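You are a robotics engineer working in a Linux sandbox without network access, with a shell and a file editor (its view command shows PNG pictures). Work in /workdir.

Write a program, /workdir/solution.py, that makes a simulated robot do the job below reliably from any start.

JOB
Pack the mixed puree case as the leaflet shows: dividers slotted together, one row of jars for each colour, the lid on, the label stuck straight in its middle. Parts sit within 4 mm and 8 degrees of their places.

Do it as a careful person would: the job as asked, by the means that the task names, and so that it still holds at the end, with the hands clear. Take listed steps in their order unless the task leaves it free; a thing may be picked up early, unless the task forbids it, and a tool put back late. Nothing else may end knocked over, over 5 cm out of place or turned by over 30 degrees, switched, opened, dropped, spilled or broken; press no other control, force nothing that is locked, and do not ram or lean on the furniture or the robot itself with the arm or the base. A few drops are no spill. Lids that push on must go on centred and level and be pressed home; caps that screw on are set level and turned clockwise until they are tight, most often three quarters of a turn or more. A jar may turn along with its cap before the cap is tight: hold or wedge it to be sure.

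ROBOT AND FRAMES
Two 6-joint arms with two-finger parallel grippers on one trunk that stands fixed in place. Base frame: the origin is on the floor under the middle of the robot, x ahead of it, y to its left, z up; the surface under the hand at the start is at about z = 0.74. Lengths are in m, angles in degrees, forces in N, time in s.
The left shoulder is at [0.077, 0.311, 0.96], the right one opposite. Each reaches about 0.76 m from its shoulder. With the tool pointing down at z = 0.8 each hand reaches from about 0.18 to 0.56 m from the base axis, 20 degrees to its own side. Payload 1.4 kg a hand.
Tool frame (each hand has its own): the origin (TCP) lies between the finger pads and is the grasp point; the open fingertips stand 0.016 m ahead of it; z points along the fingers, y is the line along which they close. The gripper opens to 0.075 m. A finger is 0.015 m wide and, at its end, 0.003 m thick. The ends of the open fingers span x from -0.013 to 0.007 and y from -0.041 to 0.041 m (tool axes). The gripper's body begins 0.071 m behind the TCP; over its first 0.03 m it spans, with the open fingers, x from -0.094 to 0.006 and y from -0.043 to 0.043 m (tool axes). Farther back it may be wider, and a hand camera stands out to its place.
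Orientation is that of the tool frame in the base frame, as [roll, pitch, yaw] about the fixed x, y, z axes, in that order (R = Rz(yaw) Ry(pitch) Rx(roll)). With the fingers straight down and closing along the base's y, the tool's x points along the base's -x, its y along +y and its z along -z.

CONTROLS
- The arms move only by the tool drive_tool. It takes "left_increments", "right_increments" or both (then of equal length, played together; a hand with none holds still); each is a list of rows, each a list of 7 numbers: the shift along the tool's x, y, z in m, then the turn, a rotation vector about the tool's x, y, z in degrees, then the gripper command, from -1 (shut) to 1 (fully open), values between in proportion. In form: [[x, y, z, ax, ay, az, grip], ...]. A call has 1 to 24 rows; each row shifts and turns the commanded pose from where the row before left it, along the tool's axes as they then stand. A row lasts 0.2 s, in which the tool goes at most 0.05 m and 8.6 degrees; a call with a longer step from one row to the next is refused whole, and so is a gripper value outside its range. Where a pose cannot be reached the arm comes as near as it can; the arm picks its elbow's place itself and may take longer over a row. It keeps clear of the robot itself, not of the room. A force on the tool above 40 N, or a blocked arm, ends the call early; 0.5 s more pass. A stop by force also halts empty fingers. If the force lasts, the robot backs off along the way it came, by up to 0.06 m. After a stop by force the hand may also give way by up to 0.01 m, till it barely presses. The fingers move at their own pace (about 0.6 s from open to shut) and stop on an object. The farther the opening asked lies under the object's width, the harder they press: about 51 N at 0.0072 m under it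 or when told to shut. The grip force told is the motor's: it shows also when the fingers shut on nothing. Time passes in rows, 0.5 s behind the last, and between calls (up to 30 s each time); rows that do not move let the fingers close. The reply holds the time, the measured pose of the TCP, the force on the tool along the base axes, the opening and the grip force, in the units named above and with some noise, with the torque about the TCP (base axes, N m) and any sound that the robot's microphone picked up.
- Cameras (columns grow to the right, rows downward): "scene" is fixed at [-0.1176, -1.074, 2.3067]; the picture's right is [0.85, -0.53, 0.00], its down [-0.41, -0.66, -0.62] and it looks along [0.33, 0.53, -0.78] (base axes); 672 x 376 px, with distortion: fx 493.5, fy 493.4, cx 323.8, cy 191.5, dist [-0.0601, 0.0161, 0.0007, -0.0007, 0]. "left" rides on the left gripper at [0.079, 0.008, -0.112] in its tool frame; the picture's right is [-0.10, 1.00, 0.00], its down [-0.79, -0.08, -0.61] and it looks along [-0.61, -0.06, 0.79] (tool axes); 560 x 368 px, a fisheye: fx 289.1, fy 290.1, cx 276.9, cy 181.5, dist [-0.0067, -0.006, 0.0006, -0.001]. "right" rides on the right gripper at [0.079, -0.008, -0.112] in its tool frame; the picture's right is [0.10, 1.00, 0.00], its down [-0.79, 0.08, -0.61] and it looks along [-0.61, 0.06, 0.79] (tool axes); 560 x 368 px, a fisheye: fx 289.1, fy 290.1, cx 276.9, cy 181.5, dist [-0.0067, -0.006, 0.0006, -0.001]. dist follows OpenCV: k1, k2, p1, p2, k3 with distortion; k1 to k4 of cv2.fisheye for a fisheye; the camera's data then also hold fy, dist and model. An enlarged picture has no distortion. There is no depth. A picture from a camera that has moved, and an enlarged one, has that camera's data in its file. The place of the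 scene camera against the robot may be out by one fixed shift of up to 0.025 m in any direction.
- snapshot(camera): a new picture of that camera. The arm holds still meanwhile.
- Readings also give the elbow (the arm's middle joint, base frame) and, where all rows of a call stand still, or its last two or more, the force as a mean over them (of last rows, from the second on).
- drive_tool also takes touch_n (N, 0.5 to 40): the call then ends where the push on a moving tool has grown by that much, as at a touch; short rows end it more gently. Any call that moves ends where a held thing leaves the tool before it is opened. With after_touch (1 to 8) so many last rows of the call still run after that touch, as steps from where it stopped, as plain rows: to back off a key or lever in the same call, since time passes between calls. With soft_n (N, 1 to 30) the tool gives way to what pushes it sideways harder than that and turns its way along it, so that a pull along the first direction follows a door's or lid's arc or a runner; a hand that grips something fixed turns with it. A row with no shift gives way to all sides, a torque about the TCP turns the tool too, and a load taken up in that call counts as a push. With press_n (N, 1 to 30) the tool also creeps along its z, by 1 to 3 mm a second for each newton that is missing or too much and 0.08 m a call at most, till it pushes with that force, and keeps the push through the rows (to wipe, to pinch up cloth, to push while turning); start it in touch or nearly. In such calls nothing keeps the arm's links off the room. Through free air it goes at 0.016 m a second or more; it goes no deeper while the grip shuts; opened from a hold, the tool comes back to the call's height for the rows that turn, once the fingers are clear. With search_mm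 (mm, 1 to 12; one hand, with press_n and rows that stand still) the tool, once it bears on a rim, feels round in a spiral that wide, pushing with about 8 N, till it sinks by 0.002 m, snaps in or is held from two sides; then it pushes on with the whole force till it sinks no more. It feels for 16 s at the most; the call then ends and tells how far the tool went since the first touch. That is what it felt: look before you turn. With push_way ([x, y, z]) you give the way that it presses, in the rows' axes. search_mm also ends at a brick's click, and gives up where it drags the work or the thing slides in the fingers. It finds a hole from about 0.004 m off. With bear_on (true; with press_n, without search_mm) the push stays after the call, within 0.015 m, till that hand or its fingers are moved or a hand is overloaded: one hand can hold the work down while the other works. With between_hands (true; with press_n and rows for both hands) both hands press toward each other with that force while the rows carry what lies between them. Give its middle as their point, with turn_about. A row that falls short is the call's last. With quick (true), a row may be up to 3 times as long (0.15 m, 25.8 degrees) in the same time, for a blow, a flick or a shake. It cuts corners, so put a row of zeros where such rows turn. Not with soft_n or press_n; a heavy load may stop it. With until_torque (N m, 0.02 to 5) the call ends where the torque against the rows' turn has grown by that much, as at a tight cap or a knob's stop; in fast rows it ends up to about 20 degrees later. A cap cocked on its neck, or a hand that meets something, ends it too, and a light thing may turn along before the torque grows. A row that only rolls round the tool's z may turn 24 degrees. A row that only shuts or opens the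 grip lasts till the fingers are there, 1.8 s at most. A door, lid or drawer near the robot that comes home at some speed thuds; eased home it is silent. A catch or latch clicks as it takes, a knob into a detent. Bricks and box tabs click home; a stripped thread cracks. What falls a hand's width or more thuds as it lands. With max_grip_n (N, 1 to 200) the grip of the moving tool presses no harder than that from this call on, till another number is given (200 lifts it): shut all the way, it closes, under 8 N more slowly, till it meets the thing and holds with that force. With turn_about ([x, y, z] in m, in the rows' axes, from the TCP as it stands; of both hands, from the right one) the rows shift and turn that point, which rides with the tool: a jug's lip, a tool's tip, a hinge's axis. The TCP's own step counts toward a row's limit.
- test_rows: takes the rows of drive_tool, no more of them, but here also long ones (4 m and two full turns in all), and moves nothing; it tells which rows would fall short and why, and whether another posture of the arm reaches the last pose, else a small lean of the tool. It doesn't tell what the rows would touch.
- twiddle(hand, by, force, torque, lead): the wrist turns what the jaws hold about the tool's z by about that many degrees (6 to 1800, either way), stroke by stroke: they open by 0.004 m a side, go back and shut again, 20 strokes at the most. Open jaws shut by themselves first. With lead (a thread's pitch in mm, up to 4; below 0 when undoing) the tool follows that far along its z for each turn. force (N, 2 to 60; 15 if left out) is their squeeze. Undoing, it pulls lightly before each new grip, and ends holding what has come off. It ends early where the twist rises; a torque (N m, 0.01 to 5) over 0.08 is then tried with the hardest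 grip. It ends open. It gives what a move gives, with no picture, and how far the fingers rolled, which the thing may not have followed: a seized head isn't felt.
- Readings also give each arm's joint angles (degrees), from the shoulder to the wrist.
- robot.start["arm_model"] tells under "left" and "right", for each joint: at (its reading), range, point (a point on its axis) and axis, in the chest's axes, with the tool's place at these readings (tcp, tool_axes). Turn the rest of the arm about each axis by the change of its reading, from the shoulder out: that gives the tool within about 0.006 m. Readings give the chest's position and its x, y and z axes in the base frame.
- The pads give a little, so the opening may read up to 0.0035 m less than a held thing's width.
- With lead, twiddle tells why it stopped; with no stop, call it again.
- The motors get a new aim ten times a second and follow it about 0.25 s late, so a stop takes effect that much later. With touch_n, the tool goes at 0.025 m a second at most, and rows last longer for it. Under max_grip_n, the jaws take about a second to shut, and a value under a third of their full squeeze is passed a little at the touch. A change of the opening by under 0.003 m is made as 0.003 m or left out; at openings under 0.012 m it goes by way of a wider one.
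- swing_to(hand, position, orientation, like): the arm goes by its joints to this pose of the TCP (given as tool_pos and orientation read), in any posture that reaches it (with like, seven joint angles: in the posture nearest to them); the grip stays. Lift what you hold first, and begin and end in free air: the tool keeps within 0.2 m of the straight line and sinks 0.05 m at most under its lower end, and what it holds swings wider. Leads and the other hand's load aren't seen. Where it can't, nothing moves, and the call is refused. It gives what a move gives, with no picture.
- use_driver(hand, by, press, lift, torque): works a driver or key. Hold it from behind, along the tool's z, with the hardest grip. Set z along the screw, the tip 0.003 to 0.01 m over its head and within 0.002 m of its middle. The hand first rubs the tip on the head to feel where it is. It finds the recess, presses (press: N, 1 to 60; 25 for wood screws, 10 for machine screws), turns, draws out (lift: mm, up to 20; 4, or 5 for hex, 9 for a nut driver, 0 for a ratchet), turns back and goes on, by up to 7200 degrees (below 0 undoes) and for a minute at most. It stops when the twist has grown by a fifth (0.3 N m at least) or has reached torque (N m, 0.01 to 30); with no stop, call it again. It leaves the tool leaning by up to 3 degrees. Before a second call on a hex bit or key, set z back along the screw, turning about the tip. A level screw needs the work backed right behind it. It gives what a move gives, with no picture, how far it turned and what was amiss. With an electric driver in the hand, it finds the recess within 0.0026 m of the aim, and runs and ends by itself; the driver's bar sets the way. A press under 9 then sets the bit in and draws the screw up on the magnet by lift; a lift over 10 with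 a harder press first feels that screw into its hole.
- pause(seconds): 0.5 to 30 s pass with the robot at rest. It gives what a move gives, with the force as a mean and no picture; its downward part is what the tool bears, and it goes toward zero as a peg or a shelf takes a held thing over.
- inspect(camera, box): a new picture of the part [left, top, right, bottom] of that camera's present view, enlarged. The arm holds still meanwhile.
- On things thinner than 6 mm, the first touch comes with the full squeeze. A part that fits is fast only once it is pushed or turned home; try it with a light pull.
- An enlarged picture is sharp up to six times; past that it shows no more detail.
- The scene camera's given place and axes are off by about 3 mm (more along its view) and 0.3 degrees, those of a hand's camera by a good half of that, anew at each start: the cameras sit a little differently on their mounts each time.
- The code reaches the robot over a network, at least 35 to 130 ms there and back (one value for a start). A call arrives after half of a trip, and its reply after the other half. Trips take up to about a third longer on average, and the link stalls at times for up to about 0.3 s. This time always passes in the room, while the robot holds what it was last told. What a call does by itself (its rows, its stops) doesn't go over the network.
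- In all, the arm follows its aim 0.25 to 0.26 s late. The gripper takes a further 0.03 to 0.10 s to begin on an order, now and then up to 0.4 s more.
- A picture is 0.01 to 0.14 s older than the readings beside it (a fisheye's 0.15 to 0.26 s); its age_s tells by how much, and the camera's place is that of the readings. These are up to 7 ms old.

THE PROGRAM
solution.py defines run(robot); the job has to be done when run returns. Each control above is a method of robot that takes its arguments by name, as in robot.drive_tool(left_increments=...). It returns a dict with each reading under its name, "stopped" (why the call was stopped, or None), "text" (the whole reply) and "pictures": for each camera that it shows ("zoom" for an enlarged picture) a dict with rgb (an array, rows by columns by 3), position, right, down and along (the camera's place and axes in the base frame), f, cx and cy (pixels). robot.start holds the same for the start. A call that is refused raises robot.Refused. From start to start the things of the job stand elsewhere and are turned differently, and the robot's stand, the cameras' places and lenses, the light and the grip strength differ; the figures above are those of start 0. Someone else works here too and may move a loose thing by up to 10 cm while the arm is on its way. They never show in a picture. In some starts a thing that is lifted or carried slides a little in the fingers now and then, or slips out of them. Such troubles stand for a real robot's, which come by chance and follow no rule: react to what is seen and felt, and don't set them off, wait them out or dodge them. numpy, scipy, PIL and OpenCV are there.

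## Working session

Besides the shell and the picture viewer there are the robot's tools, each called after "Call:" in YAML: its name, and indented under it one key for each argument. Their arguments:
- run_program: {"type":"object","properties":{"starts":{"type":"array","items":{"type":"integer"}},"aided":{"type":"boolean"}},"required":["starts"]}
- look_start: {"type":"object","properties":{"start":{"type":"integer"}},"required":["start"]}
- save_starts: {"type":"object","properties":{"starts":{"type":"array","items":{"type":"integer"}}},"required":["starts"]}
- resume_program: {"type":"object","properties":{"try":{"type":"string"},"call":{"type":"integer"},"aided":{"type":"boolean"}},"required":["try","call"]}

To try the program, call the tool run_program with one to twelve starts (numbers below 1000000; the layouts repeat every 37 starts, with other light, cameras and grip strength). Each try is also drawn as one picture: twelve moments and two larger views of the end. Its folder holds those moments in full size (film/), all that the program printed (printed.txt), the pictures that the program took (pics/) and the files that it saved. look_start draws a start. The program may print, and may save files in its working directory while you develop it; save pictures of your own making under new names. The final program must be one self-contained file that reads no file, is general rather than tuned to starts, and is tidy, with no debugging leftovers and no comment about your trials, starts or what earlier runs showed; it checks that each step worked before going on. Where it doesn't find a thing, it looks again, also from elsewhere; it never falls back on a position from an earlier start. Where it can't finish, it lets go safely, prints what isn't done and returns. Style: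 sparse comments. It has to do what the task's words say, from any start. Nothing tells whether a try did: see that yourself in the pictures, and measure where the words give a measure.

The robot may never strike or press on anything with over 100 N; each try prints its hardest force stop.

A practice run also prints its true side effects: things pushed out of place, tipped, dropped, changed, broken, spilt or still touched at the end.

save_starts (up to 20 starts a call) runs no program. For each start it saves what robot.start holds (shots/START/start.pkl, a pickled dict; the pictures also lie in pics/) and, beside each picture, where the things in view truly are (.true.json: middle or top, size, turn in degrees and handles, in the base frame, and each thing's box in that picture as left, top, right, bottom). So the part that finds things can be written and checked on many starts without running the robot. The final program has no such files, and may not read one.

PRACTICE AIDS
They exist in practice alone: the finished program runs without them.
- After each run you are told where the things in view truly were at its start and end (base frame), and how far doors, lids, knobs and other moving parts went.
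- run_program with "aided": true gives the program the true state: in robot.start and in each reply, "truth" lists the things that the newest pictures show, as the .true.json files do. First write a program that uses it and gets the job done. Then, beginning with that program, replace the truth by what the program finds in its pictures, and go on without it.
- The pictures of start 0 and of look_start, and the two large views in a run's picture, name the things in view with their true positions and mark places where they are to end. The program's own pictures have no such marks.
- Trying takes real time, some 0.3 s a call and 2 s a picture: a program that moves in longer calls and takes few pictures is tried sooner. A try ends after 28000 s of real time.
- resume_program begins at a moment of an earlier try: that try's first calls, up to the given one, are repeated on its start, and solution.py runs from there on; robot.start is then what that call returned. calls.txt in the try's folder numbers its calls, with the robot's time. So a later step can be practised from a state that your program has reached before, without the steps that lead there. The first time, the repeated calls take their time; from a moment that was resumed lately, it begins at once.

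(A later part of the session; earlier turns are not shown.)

```bash
cd /workdir; sed -n 600,745p runs/075_start73/log.txt | cut -c1-190
```

```text
#66/198 check left orange jar 4 n44/44 odd0.4
#66/198 check right orange jar 4 n76/85 odd0.4
#66/198 check right orange jar 4 n22/22 odd0.9
#66/198 check right orange jar 4 n22/22 odd0.7
#67/200 check right case n100/100 odd1.0
#67/200 note slide right (0.5683 -0.0764 0.7400|[ 0.   0.  89.8]) (0.5396 -0.0446 0.7400|[ 0.   0.  89.9]) (0.0789 0.0860 0.0736|[180.  40. 180.])
#68/203 check right case n58/58 odd1.6
#68/208 slid 0.0033 [-4.4 -0.7  0. ] [0. 0. 0.]
#68/209 slid 0.0034 [-0.8 -0.8  0. ] [-4.4 -0.7  0. ]
#69/215 check right case n105/105 odd0.2
#70/217 check right case n97/97 odd2.9
#71/221 check right rack n167/168 odd0.9
#72/225 check right rack n184/207 odd2.4
#74/234 slide [4.  0.7 2.4] 0.09093 0.1534
#74/234 held long strip 1 None
#74/235 outlook 0.7343 0.5537
#75/237 check left case n81/82 odd0.3
#76/238 watch long strip 1 n76/117 odd0.7
#78/242 slide [0. 0. 0.] 0.6511 0.6593
#78/242 held long strip 1 None
#78/242 check right case n107/112 odd2.2
#78/244 sink 73.8 [0.6 0.4 2.2]
#78/245 sink 73.7 [-1.1  0.1 -0.7]
#78/246 sink 70.6 [-0.   0.4 -0.6]
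#78/247 sink 69.4 [-1.1 -4.4 -2.4]
#78/248 sink 66.9 [-0.4 -1.7  0.1]
#78/249 sink 64.9 [ 1.2 -0.3  1.9]
#78/250 sink 64.3 [ 0.7  0.6 -0.4]
#78/251 sink 60.2 [ 2.1 -2.2  0.7]
#78/254 sink 66.0 [-0.6 -2.8 -6.1]
#78/255 sink 65.5 [-0.5 -3.4 -5.5]
#78/256 sink 65.7 [-1.5 -3.  -6.2]
#78/256 note caught long strip 1 0.06572 0
#78/262 sink 63.6 [1.8 1.2 5.5]
#78/263 sink 61.2 [1.7 1.4 2.4]
#78/264 sink 51.3 [ 3.4 -0.2  8.3]
#78/265 sink 49.7 [2.3 1.6 1.6]
#78/266 sink 48.8 [2.9 0.5 0.9]
#78/267 sink 45.1 [1.3 0.4 0.5]
#78/268 sink 37.6 [2.2 0.7 4.1]
#78/269 sink 36.8 [1.5 0.4 0.8]
#78/270 sink 36.5 [1.5 0.4 0.3]
#78/271 sink 35.7 [ 0.4  0.1 -2.9]
#78/272 sink 31.1 [-0.6  0.1 -1.4]
#78/273 sink 20.8 [ 1.8 -1.5  4.9]
#78/274 sink 21.0 [ 0.3 -1.1 -0.2]
#78/275 sink 20.5 [-0.  -0.3 -3.7]
#78/276 sink 9.0 [0.9 1.1 5.4]
#78/277 sink 2.4 [2.8 0.6 6.6]
#78/278 sink 2.4 [ 0.3  0.6 -0. ]
#78/279 sink -0.5 [-0.5  0.3 -1.1]
#79/284 check right case n95/95 odd1.3
#79/284 top long strip 1 n31/31 odd1.4
#79/284 state 18
#80/287 check right rack n134/141 odd2.2
#81/290 check right rack n129/129 odd0.6
#83/303 slide [0. 0. 0.] 0.3457 0.3457
#83/303 held long strip 2 n9/9 odd0.2
#83/304 outlook 0.8315 0.7648
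#84/306 check left case n46/48 odd0.5
#85/307 watch long strip 2 n87/119 odd2.0
#87/311 slide [0.2 0.1 0. ] 0.937 0.9381
#87/311 held long strip 2 n9/9 odd0.2
#87/311 check right case n87/87 odd0.6
#87/313 sink 79.1 [-0.1 -0.8 -0.1]
#87/314 sink 79.1 [-2.8 -0.2 -3.1]
#87/315 sink 71.9 [-1.3 -0.1  1.2]
#87/316 sink 71.2 [-0.7  0.1 -1.1]
#87/317 sink 67.2 [-0.5 -0.9 -0.1]
#87/318 sink 66.8 [-1.  -0.4 -2.7]
#87/319 sink 62.5 [-1.  -0.3 -1.4]
#87/320 sink 62.1 [-1.  -0.3 -3.1]
#87/321 sink 60.9 [-2.6 -1.2 -1.9]
#87/324 sink 63.0 [-3.7 -1.1 -5.8]
#87/325 sink 61.8 [-2.6 -1.  -4.9]
#87/326 sink 61.7 [-3.  -1.6 -5.9]
#87/327 sink 61.1 [-3.9 -3.2 -5.3]
#87/328 sink 60.9 [-3.7 -2.1 -5.8]
#87/328 note caught long strip 2 0.06086 0
#87/334 sink 62.8 [2.4 1.2 1. ]
#87/335 sink 62.7 [2.5 0.3 0.1]
#87/336 sink 62.8 [ 1.7  0.8 -0.1]
#87/337 sink 62.4 [ 1.7  0.9 -3.7]
#87/338 sink 57.7 [ 1.9  0.  -1.3]
#87/339 sink 58.0 [ 1.8  0.3 -1.6]
#87/340 sink 60.3 [ 1.3 -0.6 -3.9]
#87/341 sink 59.3 [ 1.  -0.7 -5. ]
#87/342 sink 57.3 [ 0.8 -0.7 -4. ]
#87/343 sink 57.1 [ 0.7 -0.8 -5.8]
#87/344 sink 56.5 [ 0.5 -0.9 -5.4]
#87/345 sink 56.3 [ 0.2 -0.8 -5.8]
#87/345 note caught long strip 2 0.05628 2.5
#87/351 sink 58.7 [2.6 1.2 0.7]
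#87/352 sink 57.0 [1.9 1.8 1.6]
#87/353 sink 56.0 [ 1.6  1.  -1.3]
#87/354 sink 55.9 [ 1.9  1.3 -1.3]
#87/355 sink 55.3 [ 0.6 -1.2 -0.6]
#87/356 sink 51.2 [-1.2 -1.7 -0.5]
#87/357 sink 53.5 [-2.  -2.4 -2.9]
#87/358 sink 53.4 [-2.  -2.5 -2.8]
#87/359 sink 51.9 [-1.5 -2.3 -4.5]
#87/360 sink 49.8 [-0.6 -2.7 -3.9]
#87/361 sink 47.7 [-1.1 -1.7 -3.9]
#87/362 sink 45.7 [-1.3 -1.8 -4. ]
#87/363 sink 44.7 [-1.1 -1.7 -5. ]
#87/364 sink 44.2 [-1.6 -1.4 -5.5]
#87/365 sink 41.8 [-0.8 -2.3 -3.6]
#87/366 sink 40.9 [-1.1 -1.8 -5.1]
#87/367 sink 40.0 [-1.2 -1.8 -5.1]
#87/368 sink 38.7 [-1.5 -2.  -4.7]
#87/369 sink 36.1 [-1.6 -2.  -3.4]
#87/370 sink 32.7 [-0.7 -1.5 -2.5]
#87/371 sink 27.6 [-1.9 -1.4  2.5]
#87/372 sink 23.3 [-1.  -1.7  4.3]
#87/373 sink 20.6 [-0.2 -1.5  2.8]
#87/374 sink 19.4 [-1.6 -1.2 -0. ]
#87/375 sink 20.2 [-1.5 -0.9 -0.8]
#87/376 sink 20.2 [-1.  -0.6 -0.8]
#87/377 sink 19.0 [-0.5 -0.3 -3.7]
#87/378 sink 19.3 [-0.8 -0.5 -6.3]
#87/379 sink 19.3 [-1.  -0.6 -6. ]
#87/380 sink 19.3 [-1.  -0.6 -6. ]
#87/380 note caught long strip 2 0.01929 -2.5
#87/386 sink 19.6 [3.4 2.7 2.1]
#87/387 sink 18.6 [3.  2.6 1. ]
#87/388 sink 17.6 [ 2.6  2.7 -2. ]
#87/389 sink 17.3 [ 2.8  2.2 -1.7]
#87/390 sink 17.0 [ 2.   2.6 -1.4]
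#87/391 sink 15.5 [ 2.3  3.  -3.9]
#87/392 sink 15.5 [ 2.1  2.9 -6. ]
#87/393 sink 14.9 [ 2.3  3.1 -5.5]
#87/394 sink 14.8 [ 2.4  3.2 -5.8]
#87/394 note caught long strip 2 0.01475 5
#87/400 sink 18.0 [-1.8  3.6  1.6]
#87/401 sink 17.6 [-1.9  2.9  0.4]
#87/402 sink 16.5 [-2.6  3.4 -2.5]
#87/403 sink 16.5 [-2.3  2.8 -2.5]
#87/404 sink 16.3 [-2.2  2.8 -2.3]
#87/405 sink 14.7 [-2.   2.9 -4.4]
#87/406 sink 14.6 [-1.9  2.8 -5.9]
#87/407 sink 15.1 [-2.1  3.7 -6.5]
#87/408 sink 16.1 [-2.5  2.7 -7. ]
#87/408 note caught long strip 2 0.01614 -5
#87/409 note pin (0.4519 0.0450 0.8311|[180.  40. 147.])
#87/417 note trouble the long strip 2 is caught on its way
#87/417 state 18
```

```bash
cd /workdir; cat src/bench.py
```

```text
D = np.radians
HALF_TURN = pose(R=rz(np.pi))
ROUGH = np.diag([.007, .007, .01, .04, .04, .05]) ** 2
TRUNK = block(-.3, .05, -.1, .1, 0, 1.6), block(-.3, .164, -.46, .46, 0, .86)
VIEWS = sorted((abs(dl) / 20 + abs(dt) / 40 + abs(dd) / .06 + (22 - off) / 12, dl, dt, dd, off) for dl in range(-25, 50, 5)
               for dt in range(-120, 121, 15) for dd in (0, -.04, .04, .08, .14, .2) for off in (22, 12))
WIDE = [(.28, .45, 1., 8, 8), (.44, .32, .99, 5, 10), (.28, .14, 1., -12, 8)]
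MORE = [(.42, .46, .98, -45, 15), (.42, .12, .98, 35, 15), (.54, .3, .98, -15, 22),
        (.36, .3, 1., 50, 12), (.36, .3, 1., -50, 12)]


def yaw_of(T):
    return np.arctan2(T[1, 0], T[0, 0])


def radial(hand, P):
    return np.arctan2(P[1] - .3 * SIDE[hand], P[0] - .06)


def reach(P, hands=SIDE):
    """How far a point is from the nearest of some shoulders."""
    return min(np.hypot(P[0] - .06, P[1] - .3 * SIDE[hand]) for hand in hands)


def raised(T, by):
    return shifted(T, [0, 0, by])


def pivoted(in_hand, turn):
    """A held thing's pose after a turn between the pads."""
    return PAD @ pose(R=ry(turn * np.sign(in_hand[1, 1]))) @ inv(PAD) @ in_hand


def joint_path(hand, stops):
    path = []
    for p, q in zip(stops, stops[1:]):
        far = np.linalg.norm(fk(hand, q)[:3, 3] - fk(hand, p)[:3, 3])
        n = int(max(abs(q - p).max() / .09, far / .03)) + 2
        s = np.arange(1, n + 1) / n
        path += [p + (q - p) * k for k in .5 * s + .5 * s * s * (3 - 2 * s)]


class Bench:
    """Knows where things are, and moves the arms among them."""

    def __init__(self, robot):
        self.robot = robot
        self.arms = {hand: Arm(robot, hand) for hand in SIDE}
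        self.left, self.right = self.arms['left'], self.arms['right']
        self.left.partner, self.right.partner = self.right, self.left
        self.cal = Calibration(self.arms)
        self.strips = [Strip(i) for i in range(5)]
        self.case, self.rack, self.lid, self.label = Case(), Rack(self.strips), Lid(), Label()
        self.jars, self.standing, self.packed, self.strays, self.margin = [], [], {}, {}, .06
        self.surveyed = self.arranged = self.lid_on = self.closed = self.stuck = False
        self.troubles, self.tried = 0, []

    def where(self, thing):
        if thing in self.packed:
            return self.where(self.case) @ self.packed[thing]
        if thing in self.strays:
            return self.strays[thing]
        if thing is self.case and self.closed:
            return raised(self.where(self.lid), TABLE - self.lid.z)
        if thing in self.rack.strips:
            return self.where(self.rack) @ thing.in_rack
        return self.cal.place(thing.name)

    def stand(self, thing, T, spread=.008):
        self.cal.put(thing.name, pose([*T[:2, 3], thing.z], T[:3, :3]), spread, height=thing.lift)
        if thing not in self.standing:
            self.standing.append(thing)

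    def room(self, arm, skip=(), alone=False, coming=()):
        """What is in a hand's way; with the other arm, also at its coming poses, unless alone."""
        things = self.standing + list(self.packed) + (self.rack.strips if self.rack in self.standing else [])
        things = [(t, self.where(t)) for t in things if t not in skip]
        blocks = [(T, s) for t, T in things if not isinstance(t, Jar) for s in t.solids]
        if 'label' in self.cal.slots:
            blocks.append((self.cal.place('label'), DISPENSER))
        blocks += [(pose(), solid) for solid in TRUNK] + [(T, t.hull) for t, T in self.strays.items() if t not in skip]
        other = arm.partner
        postures = [] if alone else [other.link()] + [other.solve(T)[0] for T in coming]
        balls = [ball for q in postures for ball in (*thinned(self.balls(other, q)), *arm_balls(other.hand, q))]
        return Room(blocks, [T[:3, 3] for t, T in things if isinstance(t, Jar)], balls)

    def balls(self, arm, q):
        own = hand_balls(arm.hand, round(arm.opening * 1000))
        if arm.held:
            own = np.r_[own, carry(arm.in_hand, outline_balls(arm.held.solids))]
        return carry(true_tool(arm.hand, q, arm.err), own)

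    def gap(self, arm, room, q):
        balls = self.balls(arm, q)
        return min(room.gap(np.r_[balls, arm_balls(arm.hand, q)]), shoulder_gap(arm.hand, balls))

    def leeway(self, arm, room, T, opening):
        balls = carry(T, hand_balls(arm.hand, round(opening * 1000)))
        return min(room.gap(balls), shoulder_gap(arm.hand, balls))

    def fits(self, arm, room, T, opening, margin):
        return self.leeway(arm, room, T, opening) > margin

    def allows(self, arm, room, T, opening, margin):
        if not (self.reaches(arm, T) and self.fits(arm, room, T, opening, margin)):
            return False
        return room.gap(arm_balls(arm.hand, arm.solve(T)[0])) > margin

    def reaches(self, arm, T, rise=0., margin=None):
        margin = margin or self.margin
        return arm.solve(T)[1] > margin and (not rise or arm.solve(raised(T, rise))[1] > margin)

    def tight(self):
        """A copy that plans up to the joints' limits."""
        trial = copy(self)
        trial.margin = .005
        return trial

    def choose(self, plans):
        """The cheapest plan without its cost; after repeated trouble, one of the next."""
        return sorted(plans, key=lambda plan: plan[0])[min(self.troubles // 2 * 2, len(plans) - 1)][1:]

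    def take(self, arm, thing):
        T = inv(arm.tool()) @ self.where(thing)
        if isinstance(thing, Jar):
            T[1, 3] -= apply(T, [0, 0, .062])[1]
        arm.held, arm.in_hand, arm.first = thing, T, (self.picture(arm), T)

    def measure_held(self, shot):
        arm = shot.arm
        T = arm.held.held(arm.first[0], shot, arm.first[1])
        if T is not None:
            arm.in_hand = T
        return T is not None

    def line_up(self, arm):
        """Measure the held thing and the case in one picture; else the other hand looks for the case."""
        shot, other = self.picture(arm), arm.partner
        self.measure_held(shot)
        spread = self.cal.P.copy()
        self.cal.loosen('case')
        if not self.check(shot, self.case, .6):
            self.cal.P = spread
            seen = self.check(self.look(other, self.where(self.case)[:3, 3] + [0, 0, .06], .3, 0, 40), self.case, .45)
            self.park(other)
            if not seen:
                raise Trouble('the case is not where it was')

    def feel_down(self, arm, goal, heights, point, offsets, step=.004):
        """Lower goal(height, offset) from the first height past the second to the third; gives the offset that went in."""
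        start, past, end = heights
        for k, offset in enumerate(offsets):
            arm.line(goal(start, offset), .004)
            arm.settle(goal(start, offset), .001, point, 3 * (k > 0))
            now = arm.sink(lambda height: goal(height, offset), start, end, point, step)
            if now < past:
                return offset
            LOG('note', 'caught', arm.held.name, now, np.multiply(offset, 1e3))
            start = now + .007
            arm.line(goal(start, offset), .003)
        raise Caught(f'the {arm.held.name} is caught on its way')

    def let_go(self, arm, opening):
        arm.held = None
        arm.fingers(opening, rows=3)

    def put_back(self, arm):
        """Set the held thing down by the way it came."""
        free, *way = arm.came
        self.travel(arm, way[-1])
        arm.through(way[::-1], .005)
        self.let_go(arm, arm.opening + .016)
        arm.line(free, .006)

    def touches(self, arms, points, depth):
        """The ways in which a hand reaches some points with its fingertips, the steepest first."""
        for turn, tilt, arm in product((0, 30, -30, 60, -60, 90, -90), (16, 24, 32, 40, 48, 56), arms):
            R = aim(radial(arm.hand, np.mean(points, 0)) + D(turn), D(tilt))
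            poses = [pose(P, R) @ inv(TOE) for P in points]
            if all(self.reaches(arm, raised(T, -depth), depth + .04) for T in poses):
                yield arm, poses

    def press(self, points, depth, drag=(0, 0, 0)):
        """Press on some points with shut fingers."""
        arm, poses = next(self.touches((self.right, self.left), points, depth), (None, None))
        if arm is None:
            raise Trouble('no hand reaches the place to press on')
        self.park(arm.partner)
        arm.fingers(0, 20)
        self.travel(arm, raised(poses[0], .03))
        for T in poses:
            arm.line(raised(T, .008), .008)
            arm.through([raised(T, -depth), shifted(raised(T, -depth), drag)], .003, 3)
            LOG('press', arm.miss(T, TOE[:3, 3])[0] * 1e3)
            arm.line(raised(arm.tool(), .01), .004)
        arm.line(raised(arm.tool(), .03), .008)
        arm.fingers(.075)

    def poise(self, arm, points, depth, room):
        """Hold shut fingers just over the first of some points that they get to; gives the pose that bears down there."""
        ways = [T for P in points for _, (T,) in self.touches([arm], [P], depth)]
        T = next((T for margin in (.012, .002) for T in ways if self.allows(arm, room, T, 0, margin)), None)
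        LOG('note', 'pin', T)
        if T is None:
            return arm.tool()
        arm.fingers(0, 20)
        self.travel(arm, raised(T, .03))
        arm.line(raised(T, .008), .008)
        arm.settle(raised(T, .006), .0015, TOE[:3, 3], 3)
        return raised(T, -depth)

    def travel(self, arm, T):
        """Go to a pose by the joints, round whatever is in the way."""
        if not arm.synced:
            arm.sync()
        (b, space), a, A = arm.solve(T), arm.link(), arm.tool()
        if space < -.05:
            raise Trouble('a pose is out of reach')
        room = self.room(arm)
        need = min(.02, self.gap(arm, room, a) - .002, self.gap(arm, room, b) - .002)
        yaw = (a[0] + b[0]) / 2
        hub = pose([.06 + .34 * np.cos(yaw), .3 * SIDE[arm.hand] + .34 * np.sin(yaw), .98], aim(yaw, .4))
        straight = [pose(A[:3, 3] + s * (T - A)[:3, 3], between(A, T, s)[:3, :3]) for s in np.arange(1, 7) / 7]

        def routes():
            for rise, middle in product((0, .04, .08, .12), ([], [hub], straight)):
                vias = [raised(P, rise) for P in [A][:rise > 0] + middle + [T][:rise > 0]]
                yield joint_path(arm.hand, [a] + [q for q, space in map(arm.solve, vias) if space > 0] + [b])
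            rng = np.random.default_rng(0)
            for _ in range(150):
                bow = np.sin(np.linspace(0, np.pi, len(best) + 1))[1:, None] ** rng.uniform(.6, 1.5) * rng.normal(0, .12, 6)
                yield np.clip(best + bow, np.minimum(LO + .05, best), np.maximum(np.minimum(HI - .05, FOLDED), best))
        best, widest = None, -1
        for path in routes():
            gap = min(self.gap(arm, room, q) for q in path)
            if gap > widest:
                best, widest = path, gap
            if widest >= need:
                break
        if widest < min(need, .004) - .002:
            raise Trouble('there is no free way for the arm')
        arm.follow(best, still=2)

    def post(self, arm, x, y, z, heading, tilt):
        side = SIDE[arm.hand]
        return pose([x, y * side, z], aim(D(heading) * side, D(tilt)))

    def park(self, arm):
        T = arm.came[-1] if arm.held in (self.lid, self.label) else self.post(arm, *WIDE[0])
        if np.linalg.norm(arm.tool()[:3, 3] - T[:3, 3]) > .03:
            self.travel(arm, T)

    def withdraw(self, arm):
        """Lift a hand straight up until it is clear of everything."""
        for _ in range(6):
            T = raised(arm.tool(), .025)
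            if self.gap(arm, self.room(arm, alone=True), arm.link()) > .02 or not self.reaches(arm, T):
                return
            room = self.room(arm)
            if ball_gap(thinned(self.balls(arm, arm.solve(T)[0])), room.balls) < .02:
                return
            arm.line(T, .008)

    def picture(self, arm):
        return Shot(self.robot.snapshot(camera=arm.hand)['pictures'][arm.hand], arm)

    def viewpoints(self, arm, P, dist, turn, lean, coming=()):
        """Free poses that show a point from about that distance, side and slant, the best first, with their costs."""
        room = self.room(arm, coming=coming)
        for cost, dl, dt, dd, off in VIEWS:
            heading, slant = radial(arm.hand, P) + D(turn + dt), D(lean + dl)
            R = aim(heading, slant - D(off))
            eye = P - (dist + dd) * aim(heading, slant)[:, 2]
            T = pose(eye - R @ arm.mount[:3, 3], R)
            high = slant < D(63) and min(T[2, 3], eye[2] - .01) > .855
            if high and self.allows(arm, room, T, .075, .022) and room.shows(eye, P):
                yield cost, T

    def viewpoint(self, *view):
        for _, T in self.viewpoints(*view):
            return T
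        raise Trouble('there is nowhere to look from')

    def look(self, arm, P, dist=.24, turn=0, lean=30):
        self.travel(arm, self.viewpoint(arm, np.asarray(P), dist, turn, lean))
        return self.picture(arm)

    def check(self, shot, thing, share=None, cover=None):
        """Whether the picture shows a standing thing where it should be; refines all that is known."""
        T, cov = self.cal.expect(shot, thing.name)
        fit = fit_thing(shot, thing, T, 2 * cov, self.room(shot.arm, [thing], True) if isinstance(thing, Jar) else cover)
        ok = bool(fit) and fit['share'] > (share or thing.least) and fit['odd'] < thing.odd
        LOG('check', shot.hand, thing.name, fit)
        if ok:
            self.cal.learn(shot, thing.name, fit)
        return ok

    def spot(self, thing, shots):
        """Find a thing anew in some pictures; at first only round where it has stood."""
        known = thing.name in self.cal.slots
        near = self.where(thing)[:2, 3] if known and self.troubles < 2 else None
        found = [(v, T, shot) for shot in shots for v, T in search(shot, thing.level, thing.pattern, D(thing.yaws), near)]
        fits = []
        for value, T, shot in sorted(found, key=lambda f: -f[0])[:7]:
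            T = pose([*T[:2, 3], thing.z], T[:3, :3])
            if known and T[:3, 0] @ self.where(thing)[:3, 0] < 0:
                T = T @ HALF_TURN
            fit = fit_thing(shot, thing, inv(shot.camera()) @ T, ROUGH) if value > thing.likely else None
            LOG('spot', shot.hand, thing.name, fit, value, T)
            if fit and fit['share'] > thing.share:
                fits.append((fit['share'] + value / 2, T, shot, fit))
        if fits:
            _, T, shot, fit = max(fits, key=lambda f: f[0])
            self.stand(thing, T, .03)
            if np.linalg.norm(fit['T'][:3, 3]) < thing.near:
                self.cal.learn(shot, thing.name, fit)
        return bool(fits)

    def seek(self, arm, thing, shots):
        """Find a thing in the given pictures, else from other places."""
        if self.spot(thing, shots):
            return
        for view in WIDE + MORE:
            self.travel(arm, self.post(arm, *view))
            if self.spot(thing, [self.picture(arm)]):
                return
        raise Trouble(f'the {thing.name} is not to be seen')

    def confirm(self, arm, thing, shot, cover=None):
        if not self.check(shot, thing, None, cover):
            self.cal.loosen(thing.name, .007, .05, 2 * thing.lift)
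            if not self.check(shot, thing, thing.share, cover):
                self.seek(arm, thing, [shot])

    def last_look(self, arm, thing, share):
        """The pose of a thing, as seen by the hand that is about to grasp it."""
        shot = self.picture(arm)
        if not self.check(shot, thing, share):
            self.cal.loosen(thing.name, .004, .02, 2 * thing.lift)
            if not self.check(shot, thing, max(share, .55)):
                raise Trouble(f'the {thing.name} is not where it was')
        return self.where(thing)

    def tour(self, arm, views):
        shots = []
        for view in views:
            self.travel(arm, self.post(arm, *view))
            shots.append(self.picture(arm))
        return shots

    def circle(self, arm, thing, views):
        shots = []
        for turn, lean, dist in views:
            shots.append(self.look(arm, [*self.where(thing)[:2, 3], thing.level], dist, turn, lean))
            self.confirm(arm, thing, shots[-1])
        return shots

    def cover(self, arm):
        """The held thing, as something that may hide others."""
        return Room([(arm.tool() @ arm.in_hand, solid) for solid in arm.held.solids], [], [])

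    def outlook(self, eye, T, thing, coming):
        """How well a hand at T would see a thing, and what the other hand holds in its coming poses; 0 to 1."""
        arm, camera, own = eye.partner, T @ eye.mount, carry(T, hand_balls(eye.hand, 75))

        def share(thing, W, balls):
            seat = apply(inv(W), camera[:3, 3])
            return in_view(camera, apply(W, thing.edges(seat)[::2, :3]), balls).mean() * min(1, thing.facing(seat) / .45)
        other = hand_balls(arm.hand, round(arm.opening * 1000))
        held = min(share(arm.held, P @ arm.in_hand, np.r_[own, carry(P, other), arm_balls(arm.hand, arm.solve(P)[0])])
                   for P in coming)
        return held * min(1, share(thing, self.where(thing), own) / .6)

    def stand_by(self, eye, thing, point, view, coming):
        """Confirm a thing's place from where the other hand's coming work at a point of it can be watched, if it can."""
        eye.fingers(.075)
        self.cal.loosen(thing.name)
        dist, turn, lean = view
        for _ in range(3):
            W, poses, best = self.where(thing), coming(), (-9, None)
            for cost, T in self.viewpoints(eye, apply(W, point), dist, turn + (0, 45, -45)[self.troubles % 3], lean, poses):
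                if 1 - cost / 15 < best[0]:
                    break
                best = max(best, (self.outlook(eye, T, thing, poses) - cost / 15, T), key=lambda way: way[0])
            if best[1] is None:
                return False
            LOG('outlook', self.outlook(eye, best[1], thing, poses), best[0])
            self.travel(eye, best[1])
            self.confirm(eye, thing, self.picture(eye), self.cover(eye.partner))
            if max(np.linalg.norm(difference(A, B)[:3]) for A, B in ((W, self.where(thing)), (best[1], eye.tool()))) < .012:
                break
        return True

    def watch(self, arm, shot, model, spread, turns=(0,)):
        """Measure how a hand holds its thing, in a picture from the other hand; whether that worked."""
        guesses = [pivoted(arm.in_hand, turn) for turn in turns]
        fits = [fit_thing(shot, model, inv(shot.camera()) @ arm.tool() @ T, seen_from(T, spread)) for T in guesses]
        fit = max(filter(None, fits), key=lambda fit: fit['count'] - fit['odd'] / 2, default=None)
        LOG('watch', arm.held.name, fit)
        if fit and fit['share'] > .5:
            arm.in_hand = inv(arm.tool()) @ shot.camera() @ fit['T']
            return True
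        return False

    def count_jars(self, shots):
        """List the jars that stand on the table."""
        self.standing = [t for t in self.standing if not isinstance(t, Jar)]
        for colour in Jar.HUES:
            free = [jar for jar in self.jars if jar.colour == colour and jar not in self.packed]
            for value, p in find_jars(shots, colour):
                covered = any((abs(apply(inv(self.where(t)), [*p, 0])[:2]) < [.125, .095]).all()
                              for t in (self.lid, self.case) if t in self.standing)
                if free and value > .55 and not covered:
                    self.stand(free[0], pose([*p, TABLE]))
                    near = sorted(shots, key=lambda s: np.linalg.norm(s.camera()[:2, 3] - p))
                    if sum(self.check(shot, free[0], .62) for shot in near) > (value < .75):
                        free.pop(0)
                    else:
                        self.standing.remove(free[0])
        return all(jar in self.standing or jar in self.packed for jar in self.jars)

    def survey(self):
        left, right = self.left, self.right
        self.jars = [Jar(colour, i) for colour in Jar.HUES for i in range(4)]
        seen_left = self.tour(left, WIDE[::-1])
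        wide = self.tour(right, WIDE)
        left.mount, right.mount = true_mount(seen_left), true_mount(wide)
        self.seek(right, self.case, wide)
        close = self.circle(right, self.case, [(0, 28, .26), (55, 28, .24), (-50, 28, .24), (0, 48, .22), (15, 20, .19)])
        for shot in wide:
            self.check(shot, self.case)
        self.seek(right, self.rack, wide)
        close += self.circle(right, self.rack, [(0, 30, .22)])
        self.seek(right, self.lid, wide + close[-1:])
        self.park(right)
        seen_left += self.circle(left, self.case, [(0, 45, .28), (-40, 45, .28), (35, 35, .26)])
        for shot in seen_left[:3]:
            self.check(shot, self.case)
        seen_left += self.tour(left, MORE[:2])
        self.seek(left, self.label, seen_left)
        seen_left += self.circle(left, self.label, [(0, 35, .18)])
        shots = wide + close + seen_left
        if not self.count_jars(shots):
            shots += self.tour(left, MORE[2:])
            self.count_jars(shots)
        self.park(left)
        C = self.where(self.case)
        self.far_side = np.sign(C[0, 1] + .3 * C[1, 1])
        self.ground = np.array([self.where(t)[:2, 3] for t in self.standing])
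        self.surveyed = True
```

```bash
cd /workdir/tools; cat pics.py; ls ../runs/075_start73/pics | sed -n '150,240p' | tr '\n' ' '; python pics.py 3 1 075_start73 78 79 84 85 86 87 88 92 94
```

```text
"""pics.py cols scale RUN k k [RUN k ...]  (k = the #index of the log)"""
from t_label import *
ims=[]
for k in sys.argv[3:]:
    if 'start' in k: L=pickle.load(open('/workdir/runs/'+k+'/log.pkl','rb'))['log'];continue
    im=np.array(L[int(k)-1]['pic']['rgb']).copy();cv2.putText(im,k,(5,25),0,.9,(255,255,0),2);ims.append(im)
grid(ims,int(sys.argv[1]),scale=float(sys.argv[2]))
265_right.png 270_right.json 270_right.png 275_right.json 275_right.png 278_left.json 278_left.png 279_left.json 279_left.png 280_right.json 280_right.png 284_right.json 284_right.png 327_right.json 327_right.png 331_right.json 331_right.png 334_right.json 334_right.png 343_right.json 343_right.png 347_right.json 347_right.png 351_left.json 351_left.png 352_left.json 352_left.png 353_right.json 353_right.png 356_right.json 356_right.png 473_left.json 473_left.png 475_left.json 475_left.png 479_right.json 479_right.png 482_left.json 482_left.png 483_left.json 483_left.png 484_right.json 484_right.png 487_right.json 487_right.png 579_left.json 579_left.png 581_left.json 581_left.png 585_right.json 585_right.png 589_left.json 589_left.png 591_left.json 591_left.png 593_left.json 593_left.png 594_left.json 594_left.png 595_right.json 595_right.png 598_right.json 598_right.png 600_left.json 600_left.png 706_left.json 706_left.png 708_left.json 708_left.png 714_left.json 714_left.png 716_left.json 716_left.png 723_left.json 723_left.png 725_left.json 725_left.png 731_left.json 731_left.png 733_left.json 733_left.png 
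```

View /tmp/m.png

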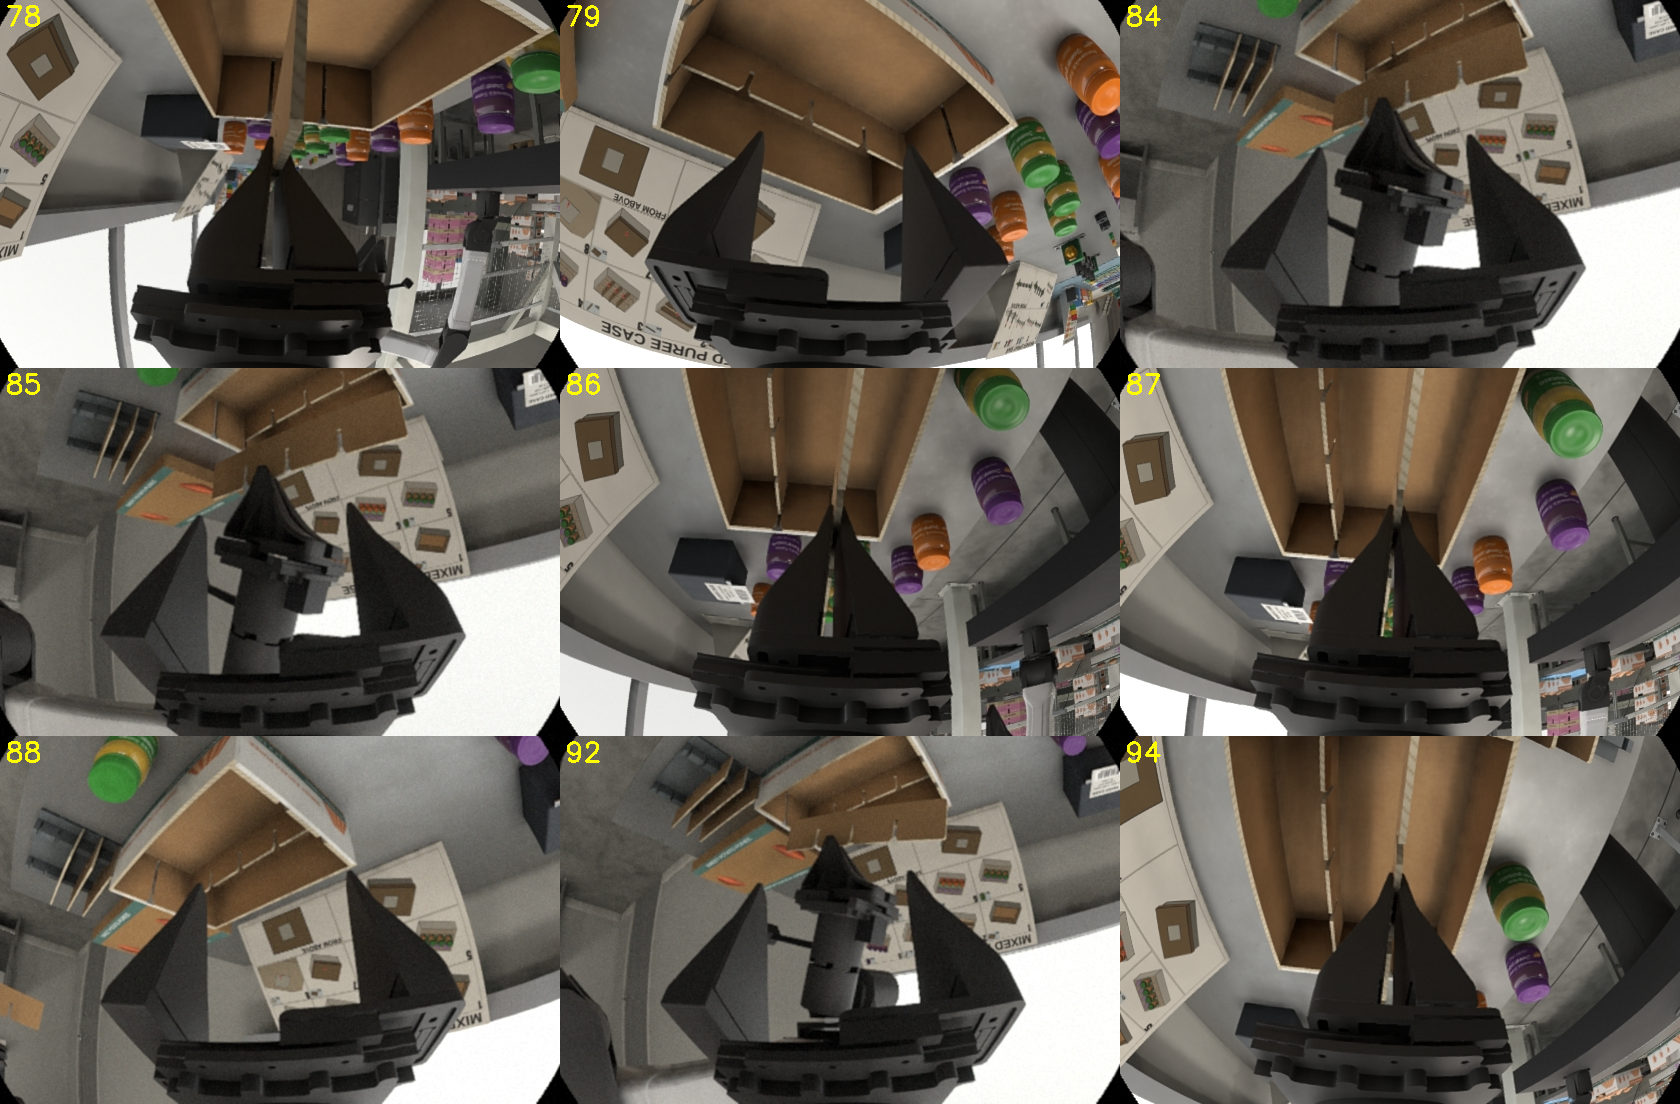

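```bash
cd /workdir; sed -n 745,940p runs/075_start73/log.txt | grep -v " sink " | cut -c1-190; cat src/arm.py
```

```text
#87/417 state 18
#88/424 check left case n46/114 odd1.3
#88/424 check left case n46/114 odd1.3
#88/424 spot left case n124/124 odd0.4 0.5561 (0.5440 -0.1430 0.7400|[ 0.  0. 90.])
#88/424 spot left case n123/123 odd3.3 0.2717 (0.5440 -0.1160 0.7400|[ 0.  0. 90.])
#88/424 spot left case n124/124 odd3.7 0.2342 (0.5440 -0.1700 0.7400|[ 0.  0. 90.])
#88/424 spot left case None 0.1753 (0.5740 -0.1100 0.7400|[0. 0. 0.])
#88/424 spot left case None 0.1615 (0.5410 -0.0920 0.7400|[ 0.  0. 90.])
#89/426 check left case n123/123 odd2.4
#90/430 slide [  2.4   0.7 -13.4] 0.09882 0.9046
#90/430 held long strip 2 n9/9 odd0.9
#90/431 outlook 0.84 0.6511
#91/433 check left case n64/92 odd0.3
#92/434 watch long strip 2 n110/119 odd2.3
#94/438 slide [0. 0. 0.] 0.9179 0.9183
#94/438 held long strip 2 n8/8 odd0.1
#94/438 check right case n84/84 odd1.7
#94/460 note caught long strip 2 0.04195 0
#94/474 note caught long strip 2 0.03749 2.5
#94/489 note caught long strip 2 0.0178 -2.5
#94/500 note caught long strip 2 0.01956 5
#94/512 note caught long strip 2 0.01694 -5
#94/513 note pin (0.4777 -0.0193 0.8289|[180.   56.  112.1])
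#94/518 note trouble the long strip 2 is caught on its way
#94/518 state 18
#95/527 check left case n123/123 odd5.5
#95/527 check left case n123/123 odd3.1
#96/529 check left case n120/120 odd1.1
#97/533 slide [ 7.   0.7 -7.6] 0.4348 0.8147
#97/533 held long strip 2 n8/8 odd0.9
#97/534 outlook 0.7294 0.5683
#98/536 check left case n59/96 odd0.3
#98/536 check left case n59/96 odd0.2
#98/536 spot left case n60/105 odd0.4 0.2465 (0.5560 -0.1670 0.7400|[ 0.  0. 85.])
#98/536 spot left case n53/107 odd2.1 0.2236 (0.5920 -0.1940 0.7400|[  0.   0. 125.])
#98/536 spot left case None 0.1875 (0.5860 -0.2360 0.7400|[ 0.  0. 35.])
#98/536 spot left case None 0.131 (0.6280 -0.4220 0.7400|[0. 0. 0.])
#98/536 spot left case None 0.1246 (0.5740 -0.2150 0.7400|[  0.   0. 160.])
#99/538 spot left case n72/72 odd0.8 0.3099 (0.5530 -0.1610 0.7400|[ 0.  0. 85.])
#99/538 spot left case n61/75 odd0.8 0.2396 (0.5260 -0.1310 0.7400|[ 0.  0. -5.])
#99/538 spot left case None 0.1798 (0.5560 -0.1370 0.7400|[ 0.  0. 85.])
#99/538 spot left case None 0.1268 (0.5500 -0.1850 0.7400|[ 0.  0. 85.])
#99/538 spot left case None 0.1211 (0.5290 -0.1550 0.7400|[0. 0. 0.])
#99/538 outlook 0.84 0.6261
#100/540 check left case n70/99 odd1.4
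#101/541 watch long strip 2 n95/117 odd0.6
#103/545 slide [-0.4 -0.1  0.3] 0.8943 0.8969
#103/545 held long strip 2 n10/10 odd0.1
#103/545 check right case n80/80 odd3.6
#104/547 check left case n91/131 odd0.6
#104/562 note caught long strip 2 0.02151 0
#104/595 note caught long strip 2 0.01731 2.5
#104/607 note caught long strip 2 0.01934 -2.5
#104/620 note caught long strip 2 0.01762 5
#104/635 note caught long strip 2 0.01863 -5
#104/636 note pin (0.4758 -0.0644 0.8289|[-180.    56.   108.3])
#104/640 note trouble a pose is out of reach
#104/640 state 18
#105/650 check left case n126/126 odd3.5
#105/650 check left case n126/126 odd2.0
#106/652 check left case n123/123 odd0.9
#106/654 note trouble a pose is out of reach
#106/654 state 18
#107/658 check left case n126/126 odd0.6
#108/660 check left case n120/120 odd0.9
#108/662 note trouble a pose is out of reach
#108/662 state 18
#109/666 check left case n129/129 odd0.5
#110/668 check left case n124/124 odd1.3
#110/670 note trouble a pose is out of reach
#110/670 state 18
#111/674 check left case n126/126 odd0.6
#112/676 check left case n125/125 odd1.4
#112/678 note trouble a pose is out of reach
#112/681 text ['stopped in row 24 (right hand): the force on the tool passed its limit at 42 N (the readings are from after the stop); the commanded pose is now the measured one']
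#112/681 stopped right stopped in row 24 (right hand): the force on the tool passed its limit at 42 N (the readings are from after the stop); the commanded pose is now the measured one
#112/681 note trouble stopped in row 24 (right hand): the force on the tool passed its limit at 42 N (the readings are from after the stop); the commanded pose is now the measured one


class Trouble(RuntimeError):
    pass


class Caught(Trouble):
    pass


def reading(reply, hand):
    return pose(reply[hand + '_tool_pos'], Rot.from_euler('xyz', reply[hand + '_orientation'], degrees=True).as_matrix())


def shortfall(reply):
    """Why a call did not get to its end; the joints' usual lag doesn't count."""
    lags = re.findall(r'short by ([\d.]+) m and ([\d.]+) degrees', reply['text'])
    if 'would meet' in reply['text'] or any(float(way) > .015 or float(turn) > 8 for way, turn in lags):
        return 'a pose is out of reach'
    return reply['stopped']


def difference(A, B):
    """The nudge that takes pose A to pose B."""
    M = inv(A) @ B
    return np.r_[M[:3, 3], rotvec(M[:3, :3])]


def between(A, B, s):
    return nudge(A, s * difference(A, B))


def shifted(T, d):
    return pose(T[:3, 3] + d, T[:3, :3])


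def mount_errors(hand, err):
    base = pose([.06, .3 * SIDE[hand], .96])
    return nudge(base, err[:6]) @ inv(base), nudge(pose(), err[12:])


def true_tool(hand, q, err):
    """The tool's pose with the errors of stand, joints and hand mount."""
    stand, flange = mount_errors(hand, err)
    return stand @ fk(hand, q + err[6:12]) @ flange


def torques(hand, q, load, own=1):
    """What the weights of a load and of the arm itself ask of each joint."""
    origins, axes, T = chain(hand, q)
    masses = ((origins[2], 1.1 * own, 2), (origins[3], .72 * own, 3), (origins[4], .62 * own, 4),
              (apply(T, [-.03, 0, -.09]), .7 * own, 6), (T[:3, 3], load, 6))
    return sum(9.81 * mass * np.cross(axes, P - origins)[:, 2] * (np.arange(6) < n) for P, mass, n in masses)


class Arm:
    PLAY = np.radians([.15, .08, .02, .03, .11, .09])
    GIVE = np.radians([0, .06, .02, .35, .3, 0])
    DEAD = np.radians([.03, .05, .05, .08, .08, .15])
    STIFF = np.array([80., 80, 80, 35, 35, 35])

    def __init__(self, robot, hand):
        self.robot, self.hand = robot, hand
        self.friction = np.radians([.35, 1.1, .65, .62, .62, .6])
        self.bias = np.radians([0, 0, -.4, .2, 0, 0])
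        self.correct(np.zeros(18))
        self.cmd = reading(robot.start, hand)
        self.mount = inv(self.cmd) @ View(robot.start['pictures'][hand]).told
        self.q = ik(hand, self.cmd)[0]
        self.play = np.zeros(6)
        self.way = np.zeros(6)
        self.opening = robot.start[hand + '_opening']
        self.grip, self.synced = 1., False
        self.held = self.in_hand = self.came = self.first = self.partner = None

    def correct(self, err):
        self.err, self.undo = err, [inv(T) for T in mount_errors(self.hand, err)]

    def load(self):
        return self.held.weight if self.held else 0

    def flex(self, q):
        return -self.GIVE * torques(self.hand, q, self.load())

    def link(self):
        return self.q + self.play + self.flex(self.q)

    def tool(self):
        return true_tool(self.hand, self.link(), self.err)

    def solve(self, T):
        """Link angles that truly put the tool at T, and the room left to the limits."""
        return ik(self.hand, self.undo[0] @ T @ self.undo[1], self.err[6:12])

    def sag(self, q):
        return torques(self.hand, q, self.load(), 0) / self.STIFF

    def take(self, reply):
        q = ik(self.hand, reading(reply, self.hand))[0]
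        self.q, self.play = q, np.clip(self.play - (q - self.q), -self.PLAY, self.PLAY)
        self.opening = reply[self.hand + '_opening']

    def send(self, poses, still=1, **options):
        rows, at = [], self.cmd
        for T in poses:
            d = difference(at, T)
            n = int(max(np.linalg.norm(d[:3]) / .049, np.linalg.norm(d[3:]) / .148)) + 1
            for k in range(n):
                step = difference(between(at, T, k / n), between(at, T, (k + 1) / n))
                rows.append([*map(float, step[:3]), *map(float, np.degrees(step[3:])), self.grip])
            at = T
        rows += [[0.] * 6 + [self.grip]] * still
        for k in range(0, len(rows), 24):
            reply = self.robot.drive_tool(**{self.hand + '_increments': rows[k:k + 24]}, **options)
            why = shortfall(reply)
            self.synced &= 'out of reach' not in reply['text']
            LOG('text', [line for line in reply['text'].splitlines() if re.search('reach|sound|hear|stopped|thud|click', line)])
            loose = self.held and 'left the tool' in str(why)
            if loose:
                reply = self.robot.drive_tool(**{self.hand + '_increments': [[0.] * 6 + [self.grip]] * 8})
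                why = f'the {self.held.name} came loose'
                LOG('note', 'loose', self.held.name, reply[self.hand + '_opening'])
            if self.held and (reply[self.hand + '_opening'] < .5 * self.held.width or loose and not self.held.width):
                LOG('note', 'lost', self.held.name, why)
                why, self.held = f'the {self.held.name} slipped out', None
            if why:
                self.take(reply)
                self.cmd, self.synced = reading(reply, self.hand), False
                self.way[:] = 0
                LOG('stopped', self.hand, why)
                raise Trouble(why)
        self.cmd = at
        self.partner.take(reply)
        return reply

    def sync(self):
        """Make the commanded pose known again; needs free air."""
        T = fk(self.hand, self.q)
        angles = Rot.from_matrix(T[:3, :3]).as_euler('xyz', degrees=True)
        try:
            reply = self.robot.swing_to(hand=self.hand, position=T[:3, 3].tolist(), orientation=angles.tolist())
        except self.robot.Refused:
            return
        self.take(reply)
        self.cmd, self.synced = T, True
        self.way[:] = 0

    def relax(self):
        """Stop pushing against whatever holds the hand back."""
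        self.take(self.send([fk(self.hand, self.q + self.bias + self.sag(self.q))]))
        self.way[:] = 0

    def follow(self, path, still=1):
        """Run through link angles, leading each joint by its friction and play."""
        q, play, way = self.q.copy(), self.play.copy(), self.way.copy()
        lead = ik(self.hand, self.cmd)[0] - q - self.sag(q)
        poses, turned = [], np.array([q, play])
        for link in path:
            link = link - self.flex(link)
            e = link - q - play
            go = abs(e) > self.DEAD
            sign = np.sign(e)
            care = np.where((sign != way) & (len(path) == 1), .75, 1)
            lead = np.where(go, self.bias + sign * self.friction * care, lead)
            if not poses and len(path) > 1 and (go & (sign != way)).any():
                poses.append(fk(self.hand, q + lead + self.sag(q)))
            turned = np.where(go & (sign != way), [q, play], turned)
            play = np.where(go, -sign * self.PLAY, play)
            q = np.where(go, link - play, q)
            way = np.where(go, sign, way)
            poses.append(fk(self.hand, np.clip(q + lead + self.sag(q), LO + .005, HI - .005)))
        far = abs(q - self.q).max() > .08
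        reply = self.send(poses, still)
        self.q, self.play = turned
        self.take(reply)
        self.way = way
        short = (q - self.q) * go * (care == 1)
        if abs(short).max() > .1:
            self.synced = False
        short = np.clip(short, -.012, .012) * .6 if far else np.clip(short, -.006, .006) * .3
        self.bias += short
        self.friction = np.clip(self.friction + .2 * short * way, .003, .028)

    def miss(self, T, point=(0, 0, 0)):
        """How far a point of the tool is from where pose T has it, and the turn between them."""
        now = self.tool()
        return apply(T, point) - apply(now, point), np.linalg.norm(difference(now, T)[3:])

    def settle(self, T, tol=.001, point=(0, 0, 0), tries=6):
        for _ in range(tries):
            d, turn = self.miss(T, point)
            if np.linalg.norm(d * [1, 1, .5]) < tol and turn < 10 * tol:
                return True
            self.follow(self.links([T]))
        return False

    def sink(self, goal, start, end, point, step=.003):
        """Go down along goal(height) in small, corrected steps; gives the height where the hand stays."""
        height, idle, waits = start, 0, 0
        d = self.miss(goal(height), point)[0]
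        while idle < 3 and height - d[2] > end + .001:
            last = height - d[2]
            waits = waits + 1 if np.hypot(*d[:2]) > .0015 and waits < 2 and d[2] > -.003 else 0
            height = max(min(height - step * (not waits), last), last - .006, end - .002)
            self.follow(self.links([goal(height)]))
            d = self.miss(goal(height), point)[0]
            idle = idle + 1 if height - d[2] > last - .001 and d[2] < -.002 else 0
            LOG('sink', '%.1f' % ((height - d[2]) * 1e3), d * 1e3)
        return height - d[2]

    def through(self, stops, pace=.02, still=1):
        """Go along straight lines, by about the pace in each row."""
        poses = []
        for A, B in zip([self.tool()] + stops, stops):
            d = difference(A, B)
            n = int(max(np.linalg.norm(d[:3]) / pace, np.linalg.norm(d[3:]) / min(.1, 6 * pace))) + 1
            poses += [between(A, B, (k + 1) / n) for k in range(n)]
        self.follow(self.links(poses), still)

    def line(self, T, pace=.02, still=1):
        self.through([T], pace, still)

    def links(self, poses):
        solved = [self.solve(T) for T in poses]
        if min(room for _, room in solved) < -.1:
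            raise Trouble('a pose is out of reach')
        return [q for q, _ in solved]

    def fingers(self, width, force=None, rows=2):
        self.grip = float(np.clip(2 * width / .075 - 1, -1, 1))
        self.take(self.send([], rows, **({'max_grip_n': force} if force else {})))
        return self.opening
```

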